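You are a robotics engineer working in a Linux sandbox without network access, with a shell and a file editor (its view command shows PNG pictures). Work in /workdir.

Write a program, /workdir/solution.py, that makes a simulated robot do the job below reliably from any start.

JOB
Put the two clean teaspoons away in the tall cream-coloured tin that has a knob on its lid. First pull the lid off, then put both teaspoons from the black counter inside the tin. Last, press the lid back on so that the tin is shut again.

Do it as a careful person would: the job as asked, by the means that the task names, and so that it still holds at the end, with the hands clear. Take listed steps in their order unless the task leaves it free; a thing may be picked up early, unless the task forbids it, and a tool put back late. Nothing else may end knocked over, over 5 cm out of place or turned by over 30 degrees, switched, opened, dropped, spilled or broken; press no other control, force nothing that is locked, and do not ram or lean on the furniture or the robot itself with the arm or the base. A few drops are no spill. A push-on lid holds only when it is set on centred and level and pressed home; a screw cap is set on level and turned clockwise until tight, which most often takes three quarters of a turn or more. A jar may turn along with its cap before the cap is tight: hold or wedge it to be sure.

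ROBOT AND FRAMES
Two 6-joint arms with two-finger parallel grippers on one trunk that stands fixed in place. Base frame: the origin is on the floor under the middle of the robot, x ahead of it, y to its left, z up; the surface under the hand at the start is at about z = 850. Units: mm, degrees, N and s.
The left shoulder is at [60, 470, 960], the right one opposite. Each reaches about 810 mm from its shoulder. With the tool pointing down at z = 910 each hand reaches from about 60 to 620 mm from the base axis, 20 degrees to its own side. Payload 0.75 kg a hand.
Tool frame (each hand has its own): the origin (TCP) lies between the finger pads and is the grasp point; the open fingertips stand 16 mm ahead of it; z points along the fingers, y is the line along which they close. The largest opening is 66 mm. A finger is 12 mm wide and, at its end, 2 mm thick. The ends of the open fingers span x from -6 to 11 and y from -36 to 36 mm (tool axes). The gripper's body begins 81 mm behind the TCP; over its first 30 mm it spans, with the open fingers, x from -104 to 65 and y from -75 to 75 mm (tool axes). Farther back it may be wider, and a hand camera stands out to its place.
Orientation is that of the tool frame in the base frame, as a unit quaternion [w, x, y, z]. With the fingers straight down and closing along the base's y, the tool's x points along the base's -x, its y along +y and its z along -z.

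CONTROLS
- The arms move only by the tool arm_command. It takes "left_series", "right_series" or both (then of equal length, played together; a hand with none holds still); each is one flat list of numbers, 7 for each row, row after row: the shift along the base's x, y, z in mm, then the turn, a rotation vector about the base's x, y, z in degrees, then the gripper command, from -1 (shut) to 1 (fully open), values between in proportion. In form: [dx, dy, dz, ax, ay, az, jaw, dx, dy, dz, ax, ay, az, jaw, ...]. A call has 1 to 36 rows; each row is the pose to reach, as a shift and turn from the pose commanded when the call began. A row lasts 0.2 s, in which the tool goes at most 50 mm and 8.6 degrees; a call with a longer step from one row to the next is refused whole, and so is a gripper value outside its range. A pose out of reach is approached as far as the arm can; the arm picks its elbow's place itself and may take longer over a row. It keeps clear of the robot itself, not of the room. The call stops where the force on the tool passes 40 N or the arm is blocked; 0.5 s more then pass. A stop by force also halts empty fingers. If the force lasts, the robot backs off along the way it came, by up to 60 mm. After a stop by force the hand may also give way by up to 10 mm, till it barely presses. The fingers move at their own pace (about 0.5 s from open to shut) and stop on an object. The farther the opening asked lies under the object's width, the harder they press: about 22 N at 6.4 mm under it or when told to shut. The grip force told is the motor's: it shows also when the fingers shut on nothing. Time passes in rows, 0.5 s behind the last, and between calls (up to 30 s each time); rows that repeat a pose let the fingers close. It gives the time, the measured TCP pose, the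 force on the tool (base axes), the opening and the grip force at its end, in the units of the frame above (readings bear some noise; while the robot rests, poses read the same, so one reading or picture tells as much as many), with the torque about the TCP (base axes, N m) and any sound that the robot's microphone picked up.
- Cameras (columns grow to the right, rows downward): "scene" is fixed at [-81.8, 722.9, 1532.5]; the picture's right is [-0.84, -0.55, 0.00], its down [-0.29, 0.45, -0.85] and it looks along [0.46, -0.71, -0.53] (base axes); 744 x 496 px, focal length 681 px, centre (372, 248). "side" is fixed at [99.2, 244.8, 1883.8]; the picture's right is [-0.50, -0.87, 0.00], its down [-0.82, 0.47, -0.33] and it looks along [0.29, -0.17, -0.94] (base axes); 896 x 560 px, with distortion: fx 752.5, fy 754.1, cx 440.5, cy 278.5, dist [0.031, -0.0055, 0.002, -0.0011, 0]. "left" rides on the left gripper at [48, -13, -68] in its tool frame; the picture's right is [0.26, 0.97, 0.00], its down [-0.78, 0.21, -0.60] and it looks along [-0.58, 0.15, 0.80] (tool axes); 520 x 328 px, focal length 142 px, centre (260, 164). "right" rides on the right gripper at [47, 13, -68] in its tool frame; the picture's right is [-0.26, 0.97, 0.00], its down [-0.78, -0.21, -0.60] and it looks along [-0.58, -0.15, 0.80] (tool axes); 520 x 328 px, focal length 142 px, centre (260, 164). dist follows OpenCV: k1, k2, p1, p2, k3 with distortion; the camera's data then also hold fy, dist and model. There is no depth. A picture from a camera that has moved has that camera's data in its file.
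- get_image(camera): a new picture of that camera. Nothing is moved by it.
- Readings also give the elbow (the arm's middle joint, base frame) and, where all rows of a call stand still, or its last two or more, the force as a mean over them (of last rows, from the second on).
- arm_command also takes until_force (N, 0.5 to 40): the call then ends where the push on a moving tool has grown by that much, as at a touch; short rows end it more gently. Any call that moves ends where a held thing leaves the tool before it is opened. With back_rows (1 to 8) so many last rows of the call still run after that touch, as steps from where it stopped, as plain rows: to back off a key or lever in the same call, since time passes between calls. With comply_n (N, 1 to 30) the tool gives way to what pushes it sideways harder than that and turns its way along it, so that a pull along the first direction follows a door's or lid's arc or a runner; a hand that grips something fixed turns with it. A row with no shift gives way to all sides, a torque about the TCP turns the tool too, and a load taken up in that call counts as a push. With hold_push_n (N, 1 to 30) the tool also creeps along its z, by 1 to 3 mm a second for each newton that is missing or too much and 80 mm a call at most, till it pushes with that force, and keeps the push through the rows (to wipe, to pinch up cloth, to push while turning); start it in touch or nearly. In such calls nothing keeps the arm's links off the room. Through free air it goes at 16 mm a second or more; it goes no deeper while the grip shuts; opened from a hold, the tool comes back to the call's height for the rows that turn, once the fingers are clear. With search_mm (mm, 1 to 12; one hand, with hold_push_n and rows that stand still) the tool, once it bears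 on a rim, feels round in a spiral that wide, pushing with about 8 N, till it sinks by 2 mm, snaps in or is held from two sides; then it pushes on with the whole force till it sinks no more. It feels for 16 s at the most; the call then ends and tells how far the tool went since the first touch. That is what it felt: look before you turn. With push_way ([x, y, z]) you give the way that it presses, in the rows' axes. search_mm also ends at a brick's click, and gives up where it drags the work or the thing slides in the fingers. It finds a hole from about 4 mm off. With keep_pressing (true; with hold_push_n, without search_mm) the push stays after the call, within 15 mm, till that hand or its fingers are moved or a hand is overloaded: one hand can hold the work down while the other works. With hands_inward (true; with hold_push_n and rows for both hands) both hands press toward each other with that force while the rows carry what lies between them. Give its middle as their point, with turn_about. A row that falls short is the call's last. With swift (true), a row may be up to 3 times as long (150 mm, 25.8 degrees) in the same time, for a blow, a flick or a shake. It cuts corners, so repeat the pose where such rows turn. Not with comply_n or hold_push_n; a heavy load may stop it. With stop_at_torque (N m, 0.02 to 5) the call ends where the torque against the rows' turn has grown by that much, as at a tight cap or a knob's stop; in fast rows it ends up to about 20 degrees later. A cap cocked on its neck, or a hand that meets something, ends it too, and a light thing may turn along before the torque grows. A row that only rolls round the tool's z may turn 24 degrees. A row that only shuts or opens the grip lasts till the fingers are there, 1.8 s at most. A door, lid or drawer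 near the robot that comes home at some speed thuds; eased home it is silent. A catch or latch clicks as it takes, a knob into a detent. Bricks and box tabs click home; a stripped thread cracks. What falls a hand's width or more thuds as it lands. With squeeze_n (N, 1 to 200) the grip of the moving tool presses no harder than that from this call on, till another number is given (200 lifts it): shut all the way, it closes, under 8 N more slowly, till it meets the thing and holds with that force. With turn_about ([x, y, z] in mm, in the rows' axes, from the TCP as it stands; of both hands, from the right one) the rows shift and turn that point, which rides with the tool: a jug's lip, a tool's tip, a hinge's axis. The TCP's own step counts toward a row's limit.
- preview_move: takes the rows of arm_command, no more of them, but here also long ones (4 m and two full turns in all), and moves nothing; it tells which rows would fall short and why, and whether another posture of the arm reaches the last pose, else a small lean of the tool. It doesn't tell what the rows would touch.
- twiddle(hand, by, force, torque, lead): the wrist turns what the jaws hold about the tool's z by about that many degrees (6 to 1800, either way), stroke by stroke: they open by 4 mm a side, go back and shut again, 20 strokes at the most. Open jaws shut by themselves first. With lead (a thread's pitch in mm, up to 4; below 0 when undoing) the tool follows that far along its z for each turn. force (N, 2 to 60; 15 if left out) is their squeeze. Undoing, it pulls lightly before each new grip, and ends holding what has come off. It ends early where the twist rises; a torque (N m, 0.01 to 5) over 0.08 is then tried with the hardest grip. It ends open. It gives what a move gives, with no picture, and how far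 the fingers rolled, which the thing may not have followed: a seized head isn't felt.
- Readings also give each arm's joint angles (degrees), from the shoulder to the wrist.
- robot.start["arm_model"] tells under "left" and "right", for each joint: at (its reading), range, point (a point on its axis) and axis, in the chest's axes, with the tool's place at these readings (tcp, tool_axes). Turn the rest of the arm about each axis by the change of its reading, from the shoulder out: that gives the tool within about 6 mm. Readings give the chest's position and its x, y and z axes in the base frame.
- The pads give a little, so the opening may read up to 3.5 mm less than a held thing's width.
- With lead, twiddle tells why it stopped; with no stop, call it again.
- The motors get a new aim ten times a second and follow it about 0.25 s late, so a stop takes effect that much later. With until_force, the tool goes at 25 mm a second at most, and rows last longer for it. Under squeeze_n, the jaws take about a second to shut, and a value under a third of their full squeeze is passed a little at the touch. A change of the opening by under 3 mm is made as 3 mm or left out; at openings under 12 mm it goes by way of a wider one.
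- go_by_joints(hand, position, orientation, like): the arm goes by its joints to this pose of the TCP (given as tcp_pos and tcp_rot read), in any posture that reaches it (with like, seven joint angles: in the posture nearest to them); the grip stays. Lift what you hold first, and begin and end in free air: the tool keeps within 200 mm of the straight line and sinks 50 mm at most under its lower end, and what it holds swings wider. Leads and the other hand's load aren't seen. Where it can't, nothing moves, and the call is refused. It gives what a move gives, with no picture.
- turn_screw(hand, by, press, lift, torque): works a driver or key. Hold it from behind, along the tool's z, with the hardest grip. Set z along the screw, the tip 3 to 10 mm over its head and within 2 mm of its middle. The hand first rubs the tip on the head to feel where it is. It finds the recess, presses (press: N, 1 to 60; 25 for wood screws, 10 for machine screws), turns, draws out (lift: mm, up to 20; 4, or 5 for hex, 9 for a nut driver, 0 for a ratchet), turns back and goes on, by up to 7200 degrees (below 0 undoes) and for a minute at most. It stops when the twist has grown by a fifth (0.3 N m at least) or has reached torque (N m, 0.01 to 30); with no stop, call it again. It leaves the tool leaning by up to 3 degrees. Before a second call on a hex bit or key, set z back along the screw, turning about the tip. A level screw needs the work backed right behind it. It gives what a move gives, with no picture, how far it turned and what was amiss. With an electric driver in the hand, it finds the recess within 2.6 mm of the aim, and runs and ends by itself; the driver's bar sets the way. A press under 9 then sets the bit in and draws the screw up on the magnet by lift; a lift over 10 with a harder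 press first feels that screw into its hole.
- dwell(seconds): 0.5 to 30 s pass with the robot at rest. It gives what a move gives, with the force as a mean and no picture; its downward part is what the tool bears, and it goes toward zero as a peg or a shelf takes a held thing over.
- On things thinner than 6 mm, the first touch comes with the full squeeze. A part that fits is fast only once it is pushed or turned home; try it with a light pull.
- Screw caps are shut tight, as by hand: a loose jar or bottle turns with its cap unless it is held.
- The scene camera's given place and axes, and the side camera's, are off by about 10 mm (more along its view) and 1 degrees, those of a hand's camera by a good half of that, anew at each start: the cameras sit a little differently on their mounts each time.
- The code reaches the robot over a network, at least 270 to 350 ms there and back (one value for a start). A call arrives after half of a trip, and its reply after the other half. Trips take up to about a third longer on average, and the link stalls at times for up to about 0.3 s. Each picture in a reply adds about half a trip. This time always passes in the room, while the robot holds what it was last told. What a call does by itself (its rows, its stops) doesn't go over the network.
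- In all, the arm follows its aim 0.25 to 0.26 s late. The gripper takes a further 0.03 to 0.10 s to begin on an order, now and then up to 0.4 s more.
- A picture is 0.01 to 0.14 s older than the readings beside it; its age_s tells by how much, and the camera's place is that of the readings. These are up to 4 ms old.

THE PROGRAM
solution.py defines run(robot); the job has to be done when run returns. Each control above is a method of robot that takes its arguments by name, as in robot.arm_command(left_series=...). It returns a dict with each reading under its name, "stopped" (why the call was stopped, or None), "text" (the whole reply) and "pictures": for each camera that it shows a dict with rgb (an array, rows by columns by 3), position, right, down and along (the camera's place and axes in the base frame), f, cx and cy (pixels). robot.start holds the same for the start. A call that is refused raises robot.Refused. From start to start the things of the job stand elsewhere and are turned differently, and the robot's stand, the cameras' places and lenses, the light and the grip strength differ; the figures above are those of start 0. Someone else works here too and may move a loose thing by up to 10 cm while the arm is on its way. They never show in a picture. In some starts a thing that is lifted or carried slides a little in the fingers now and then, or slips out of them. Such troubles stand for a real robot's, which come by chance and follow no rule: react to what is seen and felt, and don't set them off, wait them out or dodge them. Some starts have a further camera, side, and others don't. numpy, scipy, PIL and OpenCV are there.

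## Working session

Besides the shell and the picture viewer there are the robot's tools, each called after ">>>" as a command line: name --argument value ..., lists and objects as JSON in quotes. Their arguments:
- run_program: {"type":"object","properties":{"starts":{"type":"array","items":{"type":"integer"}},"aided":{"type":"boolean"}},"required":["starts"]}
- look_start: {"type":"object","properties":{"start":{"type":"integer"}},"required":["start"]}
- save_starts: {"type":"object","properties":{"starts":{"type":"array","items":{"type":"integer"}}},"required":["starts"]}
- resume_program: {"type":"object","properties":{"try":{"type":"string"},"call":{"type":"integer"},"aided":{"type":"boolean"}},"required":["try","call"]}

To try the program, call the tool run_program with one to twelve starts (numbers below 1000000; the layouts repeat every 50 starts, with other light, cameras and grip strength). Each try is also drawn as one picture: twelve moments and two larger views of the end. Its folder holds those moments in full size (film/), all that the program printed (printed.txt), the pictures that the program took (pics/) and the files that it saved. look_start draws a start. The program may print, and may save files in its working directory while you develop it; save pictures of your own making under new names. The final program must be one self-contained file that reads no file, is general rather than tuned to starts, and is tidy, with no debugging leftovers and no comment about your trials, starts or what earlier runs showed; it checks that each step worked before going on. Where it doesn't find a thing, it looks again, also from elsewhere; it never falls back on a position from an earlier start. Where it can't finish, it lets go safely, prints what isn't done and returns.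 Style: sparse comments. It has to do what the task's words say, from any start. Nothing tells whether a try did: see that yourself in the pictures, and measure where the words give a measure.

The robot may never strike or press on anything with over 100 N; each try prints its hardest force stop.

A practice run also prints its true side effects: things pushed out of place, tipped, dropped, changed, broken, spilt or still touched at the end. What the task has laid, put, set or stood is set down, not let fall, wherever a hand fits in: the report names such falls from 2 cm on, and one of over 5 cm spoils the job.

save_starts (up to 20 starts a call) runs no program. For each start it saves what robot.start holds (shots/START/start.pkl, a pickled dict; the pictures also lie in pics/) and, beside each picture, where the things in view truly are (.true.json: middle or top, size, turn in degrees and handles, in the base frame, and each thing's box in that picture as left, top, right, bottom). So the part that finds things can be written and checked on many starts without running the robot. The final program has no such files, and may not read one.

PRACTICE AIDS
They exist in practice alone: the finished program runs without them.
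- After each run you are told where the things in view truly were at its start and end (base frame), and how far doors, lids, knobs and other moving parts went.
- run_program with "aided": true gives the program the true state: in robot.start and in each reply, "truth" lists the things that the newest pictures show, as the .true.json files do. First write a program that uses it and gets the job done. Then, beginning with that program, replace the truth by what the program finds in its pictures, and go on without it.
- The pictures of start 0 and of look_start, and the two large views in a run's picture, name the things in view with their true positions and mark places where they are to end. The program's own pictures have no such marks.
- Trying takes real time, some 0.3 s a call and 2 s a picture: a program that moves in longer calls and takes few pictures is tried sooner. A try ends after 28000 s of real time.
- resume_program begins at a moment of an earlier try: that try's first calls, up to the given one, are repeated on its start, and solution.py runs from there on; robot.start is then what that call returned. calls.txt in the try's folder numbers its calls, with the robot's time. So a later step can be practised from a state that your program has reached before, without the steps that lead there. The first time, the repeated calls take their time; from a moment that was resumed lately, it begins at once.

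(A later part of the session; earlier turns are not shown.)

```bash
cd /workdir; cat src/h_job.py
```

```text
class Hold:
    """Where the lid sits in a hand, kept up to date by that hand's camera."""

    def __init__(self, arm, eyes, lid):
        self.arm, self.eyes = arm, eyes
        self.origin, self.axis = (lid.origin - arm.p) @ arm.axes, lid.axis @ arm.axes
        self.upright = self.axis if lid.axis[2] < math.cos(math.radians(7)) else UP @ arm.axes
        self.look()
        self.bias = turn(np.degrees(np.cross(self.axis, self.upright)))

    def look(self):
        arm = self.arm
        lid = Round(LID, arm.p + arm.axes @ self.origin, arm.axes @ self.axis)
        view = self.eyes.look(arm.side)
        for slack in (8.0, 3.0):
            lid.fit(view, slack, slack, slack)
        check(self.eyes, lid)  #D
        if arm.width < 12:
            arm.load = NOTHING
            raise Failure("the lid slipped out of the fingers")
        if lid.match > 0.4:
            self.origin, self.axis = (lid.origin - arm.p) @ arm.axes, lid.axis @ arm.axes
        arm.load = (lid.parts()[0][1][::3] - arm.p) @ arm.axes

    def pose(self, origin, lean=np.zeros(3), swing=0.0):
        """The tool's pose that puts the lid's origin at a place, turned by lean from level."""
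        upright = self.bias @ self.axis
        axes = tool_axes(self.arm.azimuth(origin) + swing, math.degrees(math.acos(-upright[2])))
        axes = turn(lean) @ turn(np.degrees(np.cross(axes @ upright, UP))) @ axes
        return origin - axes @ self.origin, axes

    def resting(self, spot, swing):
        """The tool's pose with the lid on the counter: level, or on one edge if only that is in reach."""
        for degrees in sorted(range(-30, 31, 3), key=abs):
            lean = degrees * heading(self.arm.azimuth(spot) + swing + 90)
            p, axes = self.pose(spot + LID_RADIUS * math.sin(math.radians(abs(degrees))) * UP, lean, swing)
            if self.arm.chain.reaches(np.array([p, p + 60 * UP]), axes, reserve=0.6).all():
                return p, axes
        raise Failure("the lid has slid too far in the fingers")


class Watch:
    """One hand keeps an eye on the tin while the other works over it."""

    def __init__(self, arm, eyes, tin):
        self.arm, self.eyes, self.origin = arm, eyes, tin.origin
        self.post = arm.p, arm.axes
        self.first = eyes.look(arm.side)

    def drift(self):
        """How far the tin has slid; None if it has been moved more than a little."""
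        view = self.eyes.look(self.arm.side)
        view.paint(view.hidden, self.origin + revolve([(72.0, -20.0), (72.0, 90.0)]))
        self.first.hidden = view.hidden
        before, now = (Round(TIN, self.origin).fit(shot, 10.0, 0.5, 0.5) for shot in (self.first, view))
        log("    drift", now.origin - before.origin, before.match, now.match, now.support)  #D
        if now.match < 0.7 * before.match or flat_distance(now.origin, before.origin) > 15:
            return None
        return at_height(now.origin - before.origin, 0.0)


class Job:
    PARKED = 0, 330, 20, 190
    PERCHES = [((45, 450, 24), (45, 400, 0), (15, 500, 15)), ((55, 480, 15), (28, 400, 10), (-8, 450, 15))]

    def __init__(self, robot):
        self.link = Link(robot)
        self.arms = [Arm(self.link, side) for side in ("left", "right")]
        self.eyes = Eyes(self.link, self.arms)
        self.room = Room()
        self.plan = Planner(self.arms, self.eyes, self.room)
        self.troubles = (Failure, robot.Refused)
        self.perches = itertools.cycle(self.PERCHES)
        self.spoons, self.unsure = [], False  # those on the counter, and whether they have to be sought afresh
        self.stowed, self.shut = 0, True

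    def attempt(self, step, tries=4):
        """Repeats a step until it works; each step begins by looking how things stand."""
        for left in reversed(range(tries)):
            try:
                return step()
            except self.troubles as trouble:
                log("TROUBLE", step.__name__, trouble)  #D
                print("  trouble:", step.__name__, self.link.count, trouble)  #D
                self.clear_hands()
                if not left:
                    raise Failure(str(trouble)) from trouble

    # Getting about

    def travel(self, arm, p, axes):
        if not arm.chain.reaches(p, axes, reserve=1.0):
            raise Failure(f"the {arm.side} hand cannot reach {np.round(p).tolist()}")
        other = self.plan.other(arm)
        if not len(other.load) and self.plan.crowded(arm, p, axes):
            log("  make way")  #D
            self.go(other, *self.perch_pose(other, *self.PARKED))
        self.go(arm, p, axes)

    def go(self, arm, p, axes):
        arm.pursue(lambda: self.plan.route(arm, p, axes, 3.0 if len(arm.load) else 4.5))
        arm.report("travel", p)  #D

    @staticmethod
    def perch_pose(arm, inward, out, tilt, up=145.0):
        """A pose high over the counter, turned by so many degrees toward the robot's middle."""
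        azimuth = -inward * np.sign(arm.shoulder[1])
        return arm.shoulder + out * heading(azimuth) + up * UP, tool_axes(azimuth, tilt)

    def perch(self, arm, *place):
        p, axes = self.perch_pose(arm, *place)
        if np.linalg.norm(arm.p - p) > 15:
            self.travel(arm, p, axes)

    def park(self, *arms):
        for arm in arms:
            self.perch(arm, *self.PARKED)

    def look_at(self, arm, target, swing=0.0, nearest=235):
        if arm.opening < MAX_OPENING:
            arm.grip(MAX_OPENING)
        self.travel(arm, *self.plan.vantage(arm, target, swing, nearest))
        return self.eyes.look(arm.side)

    def clear_hands(self):
        """Lowers whatever is still held onto what lies under it, lets go and draws back."""
        for arm in self.arms:
            with contextlib.suppress(*self.troubles):
                if len(arm.load):
                    depths = np.arange(0.0, 300, 3)
                    gaps = self.plan.gaps(arm, arm.p - depths[:, None] * UP, arm.axes).min(1)
                    arm.move(arm.p - depths[np.argmax(~(gaps > 3))] * UP, step=10.0, free=False)
            with contextlib.suppress(*self.troubles):
                arm.release(max(arm.opening, 44.0))
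                self.park(arm)

    # Finding things

    def tour(self):
        """Views of the counter from both hands and from the fixed cameras."""
        views, perches = [], next(self.perches)
        for arm in self.arms:
            arm.opening = MAX_OPENING
            for place in perches:
                self.perch(arm, *place)
                views.append(self.eyes.look(arm.side))
            self.park(arm)
        return views + [self.eyes.look(name) for name in self.eyes.fixed]

    def circle_tin(self):
        views = []
        for arm in self.arms:
            for swing in (-22, 22):
                with contextlib.suppress(Failure):
                    views.append(self.look_at(arm, self.room.tin - 35 * UP, swing))
            self.park(arm)
        return views

    def spoons_in(self, views, least=0.8):
        for view in views:
            view.paint(view.hidden, self.room.tin + 1.06 * TIN[0][1])
        spoons = distinct([spoon for view in views for spoon in find_spoons(view) if spoon.match > least], 85.0)
        log("spoons", [(s.middle, round(s.yaw), round(s.match, 2)) for s in spoons])  #D
        return spoons

    def spot_tin(self, views):
        tins = [tin.origin for view in views if (tin := find_round(view, (SHUT_TIN, OPEN_TIN), RIM))]
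        if not tins:
            raise Failure("the tin is nowhere to be seen")
        self.room.tin = at_height(np.median(tins, axis=0), RIM)

    def survey(self):
        for arm in self.arms:
            for inward, tilt in ((18, 55), (5, 65), (30, 60)):
                self.perch(arm, inward, 440, tilt, 200)
                if self.eyes.calibrate(arm):
                    break
            self.park(arm)
        views = self.tour()
        self.spot_tin(views)
        self.room.lid = at_height(self.room.tin, LID_SHUT)
        views += self.circle_tin()
        tins = {view: tin for view in views
                if (tin := find_round(view, (SHUT_TIN,), RIM)) and flat_distance(tin.origin, self.room.tin) < 130}
        skews = {arm.side: hand_skew(arm, [(view, tins[view]) for view in tins if view.name == arm.side])
                 for arm in self.arms}
        for arm in self.arms:
            log("skew", arm.side, skews[arm.side].angles)  #D
            arm.chain.skew = skews[arm.side]
        for view in views:
            if view.name in skews:
                view.unskew(skews[view.name])
            elif view in tins:
                view.align(tins[view].origin, self.room.tin)
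            else:
                continue
            self.room.carve(view)
        self.room.forget(self.room.tin, TIN_RADIUS + 30)
        self.spoons = self.spoons_in(views)
        for spoon in self.spoons:
            for point in spoon.spine():
                self.room.forget(point, 30)

    def locate(self, arm, shapes, origin, nearest=235):
        """Looks closely at the tin or the lid where it was last seen, then from other sides."""
        for swing in (0, -25, 25):
            view = self.look_at(arm, origin + shapes[0][0][1].mean(0) / 2, swing, nearest)
            found = max((Round(shape, origin).fit(view, 25.0) for shape in shapes), key=lambda fit: fit.match)
            if found.match < 0.8 or not found.fits(view):
                found = find_round(view, shapes, origin[2])
            if found:
                check(self, found.fit(view, 6.0))  #D
                return found.fit(view, 6.0)
        return None

    def find_tin(self, arm):
        """Whether the tin is open or has the lid on, and where this arm has to seek it."""
        tin = self.locate(arm, (OPEN_TIN, SHUT_TIN), self.room.tin)
        if tin is None:
            self.spot_tin(self.tour())
            raise Failure("the tin is not where it was")
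        self.room.tin = at_height(tin.origin, RIM)
        if tin.shape is SHUT_TIN:
            self.room.lid = at_height(tin.origin, LID_SHUT)
        return tin

    def find_lid(self, arm):
        lid = None if self.room.lid is None else self.locate(arm, (LID,), at_height(self.room.lid, COUNTER))
        if lid is None:
            lids = [lid for view in self.tour() + self.circle_tin()
                    if (lid := find_round(view, (LID,), COUNTER)) and flat_distance(lid.origin, self.room.tin) > 95]
            if not lids:
                raise Failure("the lid is nowhere to be seen")
            lid = max(lids, key=lambda lid: lid.match * lid.support)
        self.room.lid = at_height(lid.origin, COUNTER)
        return lid

    def watch(self, arm):
        """Posts the other hand to watch the tin."""
        other = self.plan.other(arm)
        tin = self.locate(other, (OPEN_TIN, SHUT_TIN), self.room.tin, nearest=320)
        if tin is None:
            raise Failure("the tin is not where it was")
        return Watch(other, self.eyes, tin)

    def drift(self, watch):
        """How far the tin has slid. If it has been moved away, its new place is noted and the step fails."""
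        if np.linalg.norm(watch.arm.p - watch.post[0]) > 10:
            self.go(watch.arm, *watch.post)
        drift = watch.drift()
        if drift is None:
            if tin := find_round(self.eyes.look(watch.arm.side), (OPEN_TIN,), RIM):
                self.room.tin = at_height(tin.origin, RIM)
            raise Failure("the tin has been moved")
        return drift

    # The lid

    def take_lid(self, arm, lid, tilt, swing=0.0):
        """Closes in on the knob by sight and grips it."""
        for back in (70.0, 30.0):
            p, axes = knob_pose(arm, lid.origin + KNOB_RISE * lid.axis, tilt, swing)
            if back > 50:
                self.travel(arm, p - back * axes[:, 2] + 8 * UP, axes)
            else:
                arm.move(p - back * axes[:, 2], axes)
            view = self.eyes.look(arm.side)
            lid = Round(LID, lid.origin, lid.axis).fit(view, 10.0, 6.0, 3.0)
            check(self, lid)  #D
            if lid.match < 0.35 or lid.lacks_knob(view):
                raise Failure("the lid is not where it was")
        arm.settle(*knob_pose(arm, lid.origin + KNOB_RISE * lid.axis, tilt, swing))
        arm.grip(0.0)
        if not 14 < arm.width < 25:
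            raise Failure("the fingers missed the knob")
        self.room.lid = None
        return Hold(arm, self.eyes, lid)

    def leave_lid(self, arm, origin):
        arm.release(MAX_OPENING)
        self.room.lid = origin
        arm.move(arm.p - 50 * arm.axes[:, 2] + 20 * UP, free=False)

    def lay_lid(self, hold, carry):
        arm, carry = carry.arm, self.plan.lid_rest(self.spoons, carry)
        p, axes = hold.resting(carry.spot, carry.swing)
        self.travel(arm, p + 60 * UP, axes)
        hold.look()
        p, axes = hold.resting(carry.spot, carry.swing)
        arm.move(p + 14 * UP, axes, 10.0, free=False)
        arm.touch_down(p, axes)
        arm.relax(0.5)
        self.leave_lid(arm, carry.spot)

    def pull_lid(self, carry):
        arm = carry.arm
        log("carry", arm.side, carry.spot, carry.tilt, carry.swing, carry.cost)  #D
        watch = self.watch(arm)
        lid = Round(LID, self.find_tin(arm).origin + (LID_SHUT - RIM) * UP)
        hold = self.take_lid(arm, lid, carry.tilt)
        start = arm.p
        arm.move(start + 38 * UP, step=6.0, free=False)
        self.shut = False
        try:
            self.drift(watch)
        except Failure:
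            if self.link.lid_sound != "pop":  # the tin has come up with its lid
                arm.move(start, step=6.0, free=False)
                self.leave_lid(arm, at_height(self.room.tin, LID_SHUT))
                raise
        hold.look()
        self.lay_lid(hold, carry)

    def open_tin(self):
        """Ends with the tin seen open and its lid seen on the counter."""
        arm = min(self.arms, key=lambda arm: flat_distance(arm.shoulder, self.room.tin))
        self.park(self.plan.other(arm))
        if self.find_tin(arm).shape is SHUT_TIN:
            carry = self.plan.lid_removal(self.spoons)
            arm = carry.arm
            self.pull_lid(carry)
            if self.find_tin(arm).shape is SHUT_TIN:
                raise Failure("the lid is still on the tin")
        return arm, self.find_lid(arm)

    def seat_lid(self, arm, hold, rim, side):
        """Hooks the lid over the rim on one side, levels it and presses; True once it has snapped home."""
        out = heading(arm.azimuth(rim) + side)
        hook = [(14, 26, 12), (14, 16, 12), (14, 4, 12), (-3, 4, 12), (-6, -7, 0), (0, -8, 0)]
        poses = [hold.pose(rim + shift * out + rise * UP, lean * np.cross(UP, out)) for shift, rise, lean in hook]
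        if not all(arm.chain.reaches(*pose, reserve=0.8) for pose in poses):
            return False
        # A twist under pressure lets a spoon that stands upright slide down.
        press = [(14, 0), (18, 0), (22, 0), (26, 0), (24, 8), (24, 0), (24, -8), (26, 0), (30, 0), (34, 0)]
        presses = [hold.pose(rim - depth * UP, swing=swing) for depth, swing in press]
        poses += [pose for pose in presses if arm.chain.reaches(*pose, reserve=0.8)]
        log("  hook", side)  #D
        arm.move(*poses[0])
        arm.settle(*poses[1])
        lid_check(self, arm, hold, rim)  #D
        self.link.lid_sound = None
        for pose in poses[2:]:
            done = arm.move(*pose, step=4.0, free=False)
            if self.link.lid_sound == "snap":
                return True
            if not done:
                break
        print("  no snap", self.link.count)  #D
        arm.move(*hold.pose(rim + 32 * UP), step=6.0, free=False)
        return False

    def sight_rim(self, arm, tilt):
        """The rim as seen from nearly the posture in which the lid will be set on it."""
        p, axes = knob_pose(arm, self.room.tin + (KNOB_RISE + 5) * UP, tilt)
        self.travel(arm, p - 35 * axes[:, 2] - 45 * heading(arm.azimuth(p)), axes)
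        rim = Round(OPEN_TIN, self.room.tin).fit(self.eyes.look(arm.side), 10.0, 6.0, 3.0)
        check(self, rim)  #D
        return rim.origin if rim.match > 0.6 and rim.support > 40 else self.room.tin

    def pass_lid(self):
        """Moves the lid on the counter, into the reach of a hand that reaches the tin."""
        carry = self.plan.lid_relay(self.spoons)
        log("relay", carry.arm.side, carry.spot, carry.tilt, carry.swing, carry.cost)  #D
        self.park(self.plan.other(carry.arm))
        hold = self.take_lid(carry.arm, self.find_lid(carry.arm), carry.tilt, carry.swing)
        carry.arm.move(carry.arm.p + 55 * UP, step=10.0, free=False)
        self.lay_lid(hold, carry)
        self.park(carry.arm)

    def close_tin(self):
        looker, lid = self.open_tin()
        if self.plan.closing_costs(self.room.lid[None])[0] == np.inf:
            self.pass_lid()
            looker, lid = self.open_tin()
        carry = self.plan.lid_return()
        arm = carry.arm
        log("carry", arm.side, carry.spot, carry.tilt, carry.swing, carry.cost)  #D
        if arm is not looker:
            lid = self.find_lid(arm)
        watch = self.watch(arm)
        self.find_tin(arm)
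        rim = self.sight_rim(arm, carry.tilt)
        hold = self.take_lid(arm, lid, carry.tilt, carry.swing)
        try:
            arm.move(arm.p + 55 * UP, step=10.0, free=False)
            self.travel(arm, *hold.pose(rim + 32 * UP))
            for side in (180, 90, -90):
                hold.look()
                if self.seat_lid(arm, hold, rim + self.drift(watch), side):
                    break
            else:
                raise Failure("the lid does not go home")
        except self.troubles:
            if len(arm.load):
                self.lay_lid(hold, carry)
            raise
        self.leave_lid(arm, at_height(rim, LID_SHUT))
        if self.find_tin(arm).shape is not SHUT_TIN or self.link.lid_sound != "snap":
            raise Failure("the lid did not stay on")
        self.shut = True

    # The spoons

    def sight_spoon(self, arm, spoon, search):
        view = self.eyes.look(arm.side)
        guesses = [Spoon(spoon.middle + shift * heading(spoon.yaw + 90), spoon.yaw) for shift in (0, -8, 8, -16, 16, -24, 24)]
        guesses += [seen for seen in (find_spoons(view) if search else [])
                    if flat_distance(seen.middle, spoon.middle) < 40 and abs(wrap(seen.yaw - spoon.yaw)) < 20]
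        seen = max((guess.refitted(view, close=True) for guess in guesses), key=lambda seen: seen.match)
        check(self, seen)  #D
        if seen.match < 0.62:
            raise Failure("a teaspoon is not where it was")
        return seen

    def take_spoon(self, arm, grasp, spoon):
        """Closes in on a spoon by sight and pinches its handle; gives the place where it lay."""
        self.plan.misses.append((grasp, spoon.middle))
        p, axes = grasp.pose(spoon)
        self.travel(arm, over(arm, p, 100), axes)
        arm.opening = SPOON_OPENING
        for look in range(4):
            before, spoon = spoon, self.sight_spoon(arm, spoon, search=not look)
            if look and abs((spoon.middle - before.middle) @ heading(spoon.yaw + 90)) < 6:
                break
            p, axes = grasp.pose(spoon)
            arm.move(p + 30 * UP, axes, 15.0)
        spoon.middle[2] = (spoon.middle[2] + COUNTER) / 2
        p, axes = grasp.pose(spoon)
        arm.move(p + 14 * UP, axes, 7.0)
        arm.touch_down(p, axes)
        arm.relax(0.65)
        arm.grip(0.0)
        if not 3.0 < arm.width < 14:
            arm.grip(SPOON_OPENING)
            arm.move(over(arm, p, 60), axes, 10.0, free=False)
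            raise Failure("the fingers missed a teaspoon")
        self.plan.misses.pop()
        arm.load = grasp.load()
        arm.move(p + 25 * UP, axes, 8.0, free=False)
        arm.move(over(arm, p, 70), axes)
        return spoon

    def lay_spoon(self, arm, grasp, spoon):
        p, axes = grasp.pose(spoon)
        self.travel(arm, over(arm, p, 70), axes)
        arm.move(p + 35 * UP, axes)
        arm.move(p + 16 * UP, axes, 10.0, free=False)
        arm.touch_down(p, axes)
        arm.relax(0.65)
        arm.release(SPOON_OPENING)
        arm.move(p + 35 * UP, axes, 10.0, free=False)
        arm.move(over(arm, p, 70), axes)

    def insert(self, arm, grasp, drop, watch):
        self.travel(arm, self.room.tin + drop.entry, drop.axes)
        tin = self.room.tin + self.drift(watch)
        arm.settle(tin + drop.entry, drop.axes, 3.0, tries=2)
        spoon_check(self, arm)  #D
        arm.move(tin + drop.end, drop.axes, 10.0, free=False)
        spoon_check(self, arm)  #D
        arm.release(grasp.release)
        arm.move(tin + drop.entry, drop.axes, free=False)

    def stow_spoon(self):
        self.park(*self.arms)
        if self.unsure or not self.spoons:
            self.spoons = self.spoons_in(self.tour() + self.circle_tin(), 0.72)
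        if not self.spoons:
            if self.stowed < 2:
                raise Failure("no teaspoon is to be seen on the counter")
            return
        self.unsure = True
        spoon, *others = self.spoons
        pick = self.plan.pick(spoon, others)
        if pick.stage:
            log("detour", pick.arm.side, pick.grasp, pick.stage.middle, pick.stage.yaw)  #D
            self.take_spoon(pick.arm, pick.grasp, spoon)
            self.lay_spoon(pick.arm, pick.grasp, pick.stage)
            self.park(pick.arm)
            spoon, pick = pick.stage, self.plan.pick(pick.stage, others, detour=False)
        arm, grasp = pick.arm, pick.grasp
        self.find_tin(arm)
        drop = self.plan.drop(arm, grasp)
        if drop is None:
            raise Failure("the tin is out of reach with a teaspoon")
        log("stow", arm.side, grasp, drop.cost)  #D
        watch = self.watch(arm)
        spoon = self.take_spoon(arm, grasp, spoon)
        try:
            self.insert(arm, grasp, drop, watch)
        except self.troubles:
            if len(arm.load):
                self.lay_spoon(arm, grasp, self.plan.put_back(arm, grasp, spoon, others))
            elif flat_distance(arm.p, self.room.tin + drop.end) < 60:
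                self.stowed += 1
            raise
        self.stowed += 1
        self.find_tin(arm)
        self.spoons = distinct(others + self.spoons_in([self.eyes.look(side) for side in self.eyes.mounts]), 85.0)
        self.unsure = len(self.spoons) > len(others)

    def work(self):
        self.attempt(self.survey, 3)
        self.attempt(self.open_tin)
        try:
            for _ in range(5):
                if self.spoons or self.stowed < 2:
                    self.attempt(self.stow_spoon, 5)
        finally:
            self.attempt(self.close_tin)
            self.clear_hands()


def run(robot):
    job = Job(robot)
    try:
        job.work()
    except Failure as failure:
        print(f"Stopped: {failure}.")
    if job.spoons or job.stowed < 2:
        print("Not done: the teaspoons are not both in the tin.")
    if not job.shut:
        print("Not done: the tin is not shut.")
```

```bash
cd /workdir; cat src/a_head.py src/b_arm.py src/dbg.py; cat final.py
```

```text
"""Put both teaspoons into the cream tin: pull the lid, stow the spoons, press the lid home."""
import contextlib
import itertools
import math
import re
from dataclasses import dataclass

import cv2
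import numpy as np
from scipy import ndimage
from scipy.optimize import least_squares
from scipy.spatial.transform import Rotation

UP = np.array([0.0, 0.0, 1.0])
COUNTER = 850.0
TIN_RADIUS, TIN_HEIGHT = 53.0, 135.0
RIM = COUNTER + TIN_HEIGHT
LID_RADIUS = 56.0
KNOB_RISE = 39.0  # middle of the knob over the lid's lower edge
LID_SHUT = RIM - 14.0  # height of that edge on the shut tin
SPOON_LENGTH = 140.0
FINGERTIP = np.array([3.5, 0.0, 16.0])
MAX_OPENING, SPOON_OPENING = 66.0, 32.0
NOTHING = np.zeros((0, 3))


class Failure(Exception):
    """A step did not work."""


def unit(v):
    return v / np.linalg.norm(v, axis=-1, keepdims=True)


def turn(vector):
    return Rotation.from_rotvec(np.reshape(vector, (-1, 3)), degrees=True).as_matrix().reshape(*np.shape(vector), 3)


def turn_vector(matrix):
    return Rotation.from_matrix(matrix).as_rotvec(degrees=True)


def heading(degrees):
    angle = np.radians(degrees)
    return np.stack([np.cos(angle), np.sin(angle), 0.0 * angle], -1)


def bearing(v):
    return np.degrees(np.arctan2(v[..., 1], v[..., 0]))


def wrap(degrees):
    return (degrees + 180.0) % 360.0 - 180.0


def at_height(p, z):
    return np.array([p[0], p[1], z], float)


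def flat_distance(a, b):
    return np.linalg.norm(np.subtract(a, b)[..., :2], axis=-1)


def tool_axes(azimuth, tilt):
    """Fingers leaning by tilt from straight down toward azimuth, and closing level."""
    z = math.sin(math.radians(tilt)) * heading(azimuth) - math.cos(math.radians(tilt)) * UP
    y = heading(azimuth + 90.0)
    return np.stack([np.cross(y, z), y, z], -1)


class Skew:
    """How a hand is truly turned from its reading: about the arm's heading, across it, and about the fingers."""

    def __init__(self, shoulder, angles=(0.0, 0.0, 0.0)):
        self.shoulder, self.angles = shoulder, angles
        self.roll = turn(angles[2] * UP)

    def lean(self, p):
        out = heading(bearing(p - self.shoulder))
        return turn(self.angles[0] * out + self.angles[1] * np.cross(UP, out))

    def true(self, p, axes):
        return self.lean(p) @ axes @ self.roll

    def read(self, p, axes):
        return np.swapaxes(self.lean(p), -1, -2) @ axes @ self.roll.T


class Chain:
    """Kinematics of one arm: shoulder yaw and pitch, elbow bend, and the wrist's roll, bend and roll."""

    LOWEST = np.array([-120.0, -60.0, 30.0, -165.0, 10.0, -166.0])
    HIGHEST = np.array([120.0, 77.0, 150.0, 165.0, 122.0, 166.0])
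    RESERVE = np.array([5.0, 2.0, 14.0, 7.0, 4.0, 7.0])  # beyond what plans may use, for corrections
    EASY_BEND = 44.0  # with a straighter elbow the joints' friction reads as a large force

    def __init__(self, model, chest):
        points = np.array(model["point"]) + chest
        self.shoulder, elbow, wrist = points[1], points[3], points[5]
        self.upper = np.linalg.norm(elbow - self.shoulder)
        self.fore = np.linalg.norm(wrist - elbow)
        self.hand = np.linalg.norm(np.array(model["tcp"]) + chest - wrist)
        self.skew = Skew(self.shoulder)

    def reading(self, q):
        """The tool's pose as the motors tell it."""
        upper = Rotation.from_euler("ZY", q[..., :2], degrees=True).as_matrix()
        fore = upper @ turn(q[..., 2:3] * [0.0, 1.0, 0.0])
        axes = fore @ Rotation.from_euler("ZYZ", q[..., 3:], degrees=True).as_matrix()
        wrist = self.shoulder + self.upper * upper[..., 2] + self.fore * fore[..., 2]
        return wrist + self.hand * axes[..., 2], axes

    def forward(self, q):
        p, axes = self.reading(q)
        return p, self.skew.true(p, axes)

    def links(self, p, axes):
        """Elbow and wrist for tool poses; the elbow is NaN out of reach."""
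        wrist = p - self.hand * self.skew.read(p, axes)[..., 2]
        length = np.linalg.norm(wrist - self.shoulder, axis=-1, keepdims=True)
        line = (wrist - self.shoulder) / length
        along = (self.upper ** 2 - self.fore ** 2 + length ** 2) / (2 * length)
        with np.errstate(invalid="ignore"):
            rise = np.sqrt(self.upper ** 2 - along ** 2)
        return self.shoulder + along * line + rise * unit(UP - line[..., 2:] * line), wrist

    def inverse(self, p, axes):
        def between(a, b, about):
            return np.degrees(np.arctan2((np.cross(a, b) * about).sum(-1), (a * b).sum(-1)))

        elbow, wrist = self.links(p, axes)
        axes = self.skew.read(p, axes)
        upper, fore, hand = elbow - self.shoulder, unit(wrist - elbow), axes[..., 2]
        side, bend = unit(np.cross(UP, wrist - self.shoulder)), unit(np.cross(fore, hand))
        return np.stack([between(heading(90.0), side, UP), between(UP, upper, side), between(upper, fore, side),
                         between(side, bend, fore), between(fore, hand, bend), between(bend, axes[..., 1], hand)], -1)

    def reaches(self, p, axes, reserve=0.0):
        q = self.inverse(p, axes)
        return ((q > self.LOWEST - reserve * self.RESERVE) & (q < self.HIGHEST + reserve * self.RESERVE)).all(-1)

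    def stretch(self, p, axes):
        return np.maximum(self.EASY_BEND - self.inverse(p, axes)[..., 2], 0)


class Link:
    """The robot's controls together with its newest readings."""

    def __init__(self, robot):
        self.robot = robot
        self.readings = dict(robot.start)
        self.lid_sound = None  # the lid pops as it comes off and snaps as it goes home
        self.count = 0  #D

    def call(self, control, **arguments):
        reply = getattr(self.robot, control)(**arguments)
        self.readings.update(reply)
        self.lid_sound = [self.lid_sound, *re.findall("pop|snap", str(reply.get("heard")))][-1]
        self.count += 1  #D
        if reply.get("heard") or reply.get("stopped"): log("  !!", reply.get("heard"), reply.get("stopped"))  #D
        return reply


class Arm:
    """Moves one hand, making up for how far its soft joints trail their command."""

    def __init__(self, link, side):
        self.link, self.side = link, side
        self.chain = Chain(link.readings["arm_model"][side], np.array(link.readings["chest position"], float))
        self.shoulder = self.chain.shoulder
        self.lag = np.array([[0.15, 2.35, 0.8, 0.2, 0.35, 0.2], [-0.15, 0.2, 0.0, -0.2, -0.15, -0.2]])  # falling, rising angle
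        self.opening = MAX_OPENING
        self.load = NOTHING  # points of what the hand holds, in the tool frame
        self.command, self.in_step = self.reading, False

    def read(self, name):
        return self.link.readings[f"{self.side}_{name}"]

    @property
    def p(self):
        return np.array(self.read("tcp_pos"), float)

    @property
    def reading(self):
        w, x, y, z = self.read("tcp_rot")
        return self.p, Rotation.from_quat([x, y, z, w]).as_matrix()

    @property
    def axes(self):
        return self.chain.skew.true(*self.reading)

    @property
    def q(self):
        return self.chain.inverse(self.p, self.axes)

    @property
    def commanded(self):
        return self.chain.inverse(self.command[0], self.chain.skew.true(*self.command))

    @property
    def width(self):
        return float(self.read("grip_width"))

    def azimuth(self, point):
        return bearing(point - self.shoulder)

    def sync(self):
        """Makes the commanded pose known again, by commanding one in which the arm stays where it is."""
        self.command, self.in_step = self.reading, False
        p, axes = self.chain.reading(self.q - self.lag.mean(0) * self.weight(self.q))
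        x, y, z, w = Rotation.from_matrix(axes).as_quat().tolist()
        with contextlib.suppress(self.link.robot.Refused):
            reply = self.link.call("go_by_joints", hand=self.side, position=p.tolist(), orientation=[w, x, y, z],
                                   like=self.read("joint angles"))
            self.command, self.in_step = (p, axes), not reply["stopped"]
        self.report("sync", self.command[0])  #D

    def send(self, poses, **options):
        """Plays commanded poses; False where the robot stopped them."""
        rows, last = [], self.command
        for p, axes in poses:
            swing = turn_vector(axes @ last[1].T)
            count = math.ceil(max(np.linalg.norm(p - last[0]) / 48, np.linalg.norm(swing) / 8.2, 1))
            rows += [(last[0] + (p - last[0]) * k / count, turn(swing * k / count) @ last[1])
                     for k in range(1, count + 1)]
            last = p, axes
        jaw = 2 * self.opening / MAX_OPENING - 1
        for first in range(0, len(rows), 36):
            part = rows[first:first + 36]
            series = [[*(p - self.command[0]), *turn_vector(axes @ self.command[1].T), jaw] for p, axes in part]
            reply = self.link.call("arm_command", **{f"{self.side}_series": np.ravel(series).tolist()}, **options)
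            if reply["stopped"]:
                self.sync()
                if "left the tool" in reply["stopped"]:
                    self.load = NOTHING
                    raise Failure(f"something slipped out of the {self.side} hand")
                return False
            self.command = part[-1]
        return True

    def weight(self, q):
        """How a posture scales the lag: the shoulder's grows with the reach."""
        upper, fore = np.radians([q[1], q[1] + q[2]])
        reach = self.chain.upper * math.sin(upper) + self.chain.fore * math.sin(fore)
        return np.array([1.0, (reach + 80) / 500, 1.0, 1.0, 1.0, 1.0])

    def follow(self, path, free=True):
        """Runs through joint postures; in free air it learns the lag from where it ends."""
        reference = self.q
        lag = (reference - self.commanded) / self.weight(reference)
        way, poses = np.full(6, -1), []
        if not free or np.abs(lag - self.lag.mean(0)).max() > 2.5:
            lag = np.clip(lag, self.lag[1], self.lag[0])
        for q in path:
            moved = np.abs(q - reference) > 0.04
            way = np.where(moved, q > reference, way)
            lag = np.where(moved, np.where(q > reference, self.lag[1], self.lag[0]), lag)
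            reference = np.where(moved, q, reference)
            poses.append(self.chain.reading(q - lag * self.weight(q)))
        done = self.send(poses)
        if done and free and self.in_step:
            with open("lag.txt", "a") as f: print(int(self.side == "left"), len(self.load), *np.round(self.q, 2), *way, *np.round(self.q - self.commanded, 3), *np.round(path[-1] - path[0], 2), *np.round(self.q - path[-1], 3), *self.read("wrist_force"), file=f)  #D
            error = np.clip(self.q - path[-1], -0.5, 0.5)
            for joint in np.flatnonzero(way >= 0):
                self.lag[way[joint], joint] += 0.5 * error[joint]
            self.lag[0] = np.maximum(self.lag[0], self.lag[1])
        return done

    def line(self, p, axes, step):
        """Postures along a straight line, easing into its end."""
        p0, axes0 = self.p, self.axes
        swing = turn_vector(axes @ axes0.T)
        count = math.ceil(max(np.linalg.norm(p - p0) / step, np.linalg.norm(swing) / 6.0, 1))
        parts = np.append(np.arange(1, count), [count - 0.3, count]) / count
        return self.chain.inverse(p0 + parts[:, None] * (p - p0), turn(parts[:, None] * swing) @ axes0)

    def pursue(self, plan, free=True):
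        """Follows planned postures. A stretched arm's friction can pass for a force, so it goes on while it gains ground."""
        if not self.in_step:
            self.sync()
        for _ in range(12 if free else 3):
            before, path = self.p, plan()
            if np.isnan(path).any():
                raise Failure(f"the {self.side} hand cannot reach far enough")
            if self.follow(path, free):
                return True
            if self.q[2] > Chain.EASY_BEND + 8 or np.linalg.norm(self.p - before) < 1.5:
                break
        if free:
            raise Failure(f"the {self.side} arm was stopped")
        return False

    def move(self, p, axes=None, step=20.0, free=True):
        """Goes straight; False if something was in the way."""
        axes = self.axes if axes is None else axes
        done = self.pursue(lambda: self.line(p, axes, step), free)  #D
        self.report("move", p)  #D
        return done  #D
        #F return self.pursue(lambda: self.line(p, axes, step), free)

    def settle(self, p, axes, tolerance=1.0, step=10.0, tries=4):
        for _ in range(tries):
            self.move(p, axes, step)
            if np.linalg.norm(self.p - p) < tolerance:
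                return

    def touch_down(self, p, axes, most=24.0):
        """Goes down to a pose and on, until the hand stops sinking."""
        height = p[2] + 7
        while height > p[2] - most:
            before = self.p[2]
            height = min(height, before) - 3
            done = self.move(at_height(p, height), axes, 5.0, free=False)
            if not done or (before - self.p[2] < 1.3 and self.p[2] - height > 3.2):
                return
        raise Failure(f"the {self.side} hand did not come to rest on the counter")

    def relax(self, share):
        """Stops pushing on what the hand touches; with a share near 1 the arm is about to rise."""
        parts = np.array([0.5, share, share, 0.5, 0.5, 0.5])
        lag = (parts * self.lag[0] + (1 - parts) * self.lag[1]) * self.weight(self.q)
        self.send([self.chain.reading(self.q - lag)] * 2)
        self.report("relax")  #D

    def grip(self, opening, **options):
        self.opening = opening
        self.send([self.command] * 2, **options)
        self.report("grip")  #D

    def release(self, opening):
        self.load = NOTHING
        self.grip(opening)

    def report(self, tag, goal=None):  #D
        log(f"[{self.link.count}] {self.side[0]} {tag} t={self.link.readings['t']} p={self.p} err={None if goal is None else self.p - goal} tilt={math.degrees(math.acos(min(1, -self.axes[2, 2]))):.1f} F={self.read('wrist_force')} w={self.width} e={np.round(self.q - self.commanded, 2).tolist()}")  #D

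import pickle
np.set_printoptions(suppress=True, precision=1, linewidth=200)
_LOG = open("dbg.txt", "w")
def log(*a): print(*a, file=_LOG, flush=True)
_N = [0]
def record(eyes, name, picture):
    r = {k: v for k, v in eyes.link.readings.items() if k not in ("pictures", "text")}
    _N[0] += 1
    pickle.dump((name, picture, r, dict(eyes.mounts), dict(eyes.neutral), (eyes.link.count, [np.array(a.chain.skew.angles) for a in eyes.arms])), open(f"v{_N[0]:03d}_{name}.pkl", "wb"))
    log(f"  view {_N[0]} {name} [{eyes.link.count}]")
def _truth(job, name): return [t for t in job.link.readings.get("truth") or [] if t["name"] == name and "centre" in t]
def check(job, found):
    if isinstance(found, Spoon):
        t = min(_truth(job, "teaspoon"), key=lambda t: flat_distance(t["centre"], found.middle), default=None)
        log("    = spoon", found.middle, round(found.yaw), round(found.match, 2), t and ("err", (found.middle-t["centre"])[:2], round(wrap(found.yaw-t["yaw"]))))
    else:
        name, dz = ("lid", -22) if found.shape is LID else ("tea canister", 67.5)
        t = _truth(job, name)
        log("    =", name[:3], found.origin, np.degrees(found.axis[:2]), round(found.match, 2), found.support, t and ("err", found.origin-t[0]["centre"]-dz*UP, t[0]["tilt"]))
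def spoon_check(job, arm):
    if "truth" not in job.link.robot.start: return
    job.eyes.picture(job.plan.other(arm).side)
    mid = arm.p + arm.axes@(arm.load[0]+arm.load[-1])/2; d = unit(arm.axes@(arm.load[0]-arm.load[-1]))
    t = min(_truth(job, "teaspoon"), key=lambda t: np.linalg.norm(t["centre"]-mid), default=None); c = _truth(job, "tea canister")
    log("    = held spoon", mid, "tilt", round(math.degrees(math.asin(-d[2]))), "tip", arm.p+arm.axes@arm.load[0]-job.room.tin, t and c and ("relerr", (mid-job.room.tin)-(np.array(t["centre"])-c[0]["centre"]-67.5*UP), t["tilt"]))
def lid_check(job, arm, hold, rim):
    if "truth" not in job.link.robot.start: return
    job.eyes.look(job.plan.other(arm).side)
    l, c = _truth(job, "lid"), _truth(job, "tea canister"); near = -heading(arm.azimuth(rim))
    mine = arm.p + arm.axes@(hold.origin + 22*hold.bias@hold.axis) - rim
    if l and c:
        e = np.array(l[0]["centre"])-c[0]["centre"]-67.5*UP - mine
        log("    = LIDERR near,side,up", round(e@near,1), round(e@np.cross(UP,near),1), round(e[2],1), "tilt", l[0]["tilt"])
import glob, re, sys, ast
parts=[]
for f in sorted(glob.glob('/workdir/src/[a-y]_*.py')):
    lines=[]
    for l in open(f).read().split('\n'):
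        if l.rstrip().endswith('#D'): continue
        lines.append(re.sub(r'^(\s*)#F ',r'\1',l))
    parts.append('\n'.join(lines).strip('\n'))
text='\n\n\n'.join(parts)+'\n'
text=re.sub(r'\n{4,}','\n\n\n',text)
ast.parse(text)
for word in ('log(','check(','truth','record(','open(','pickle','report('):
    for i,l in enumerate(text.split('\n')):
        if re.search(r'(?<![\w.])'+re.escape(word) if word in('log(','open(') else re.escape(word),l): print('LEFT',i+1,l)
open(sys.argv[1] if sys.argv[1:] else '/workdir/solution.py','w').write(text)
print(text.count('\n'),'lines; longest',max(map(len,text.split('\n'))))
```

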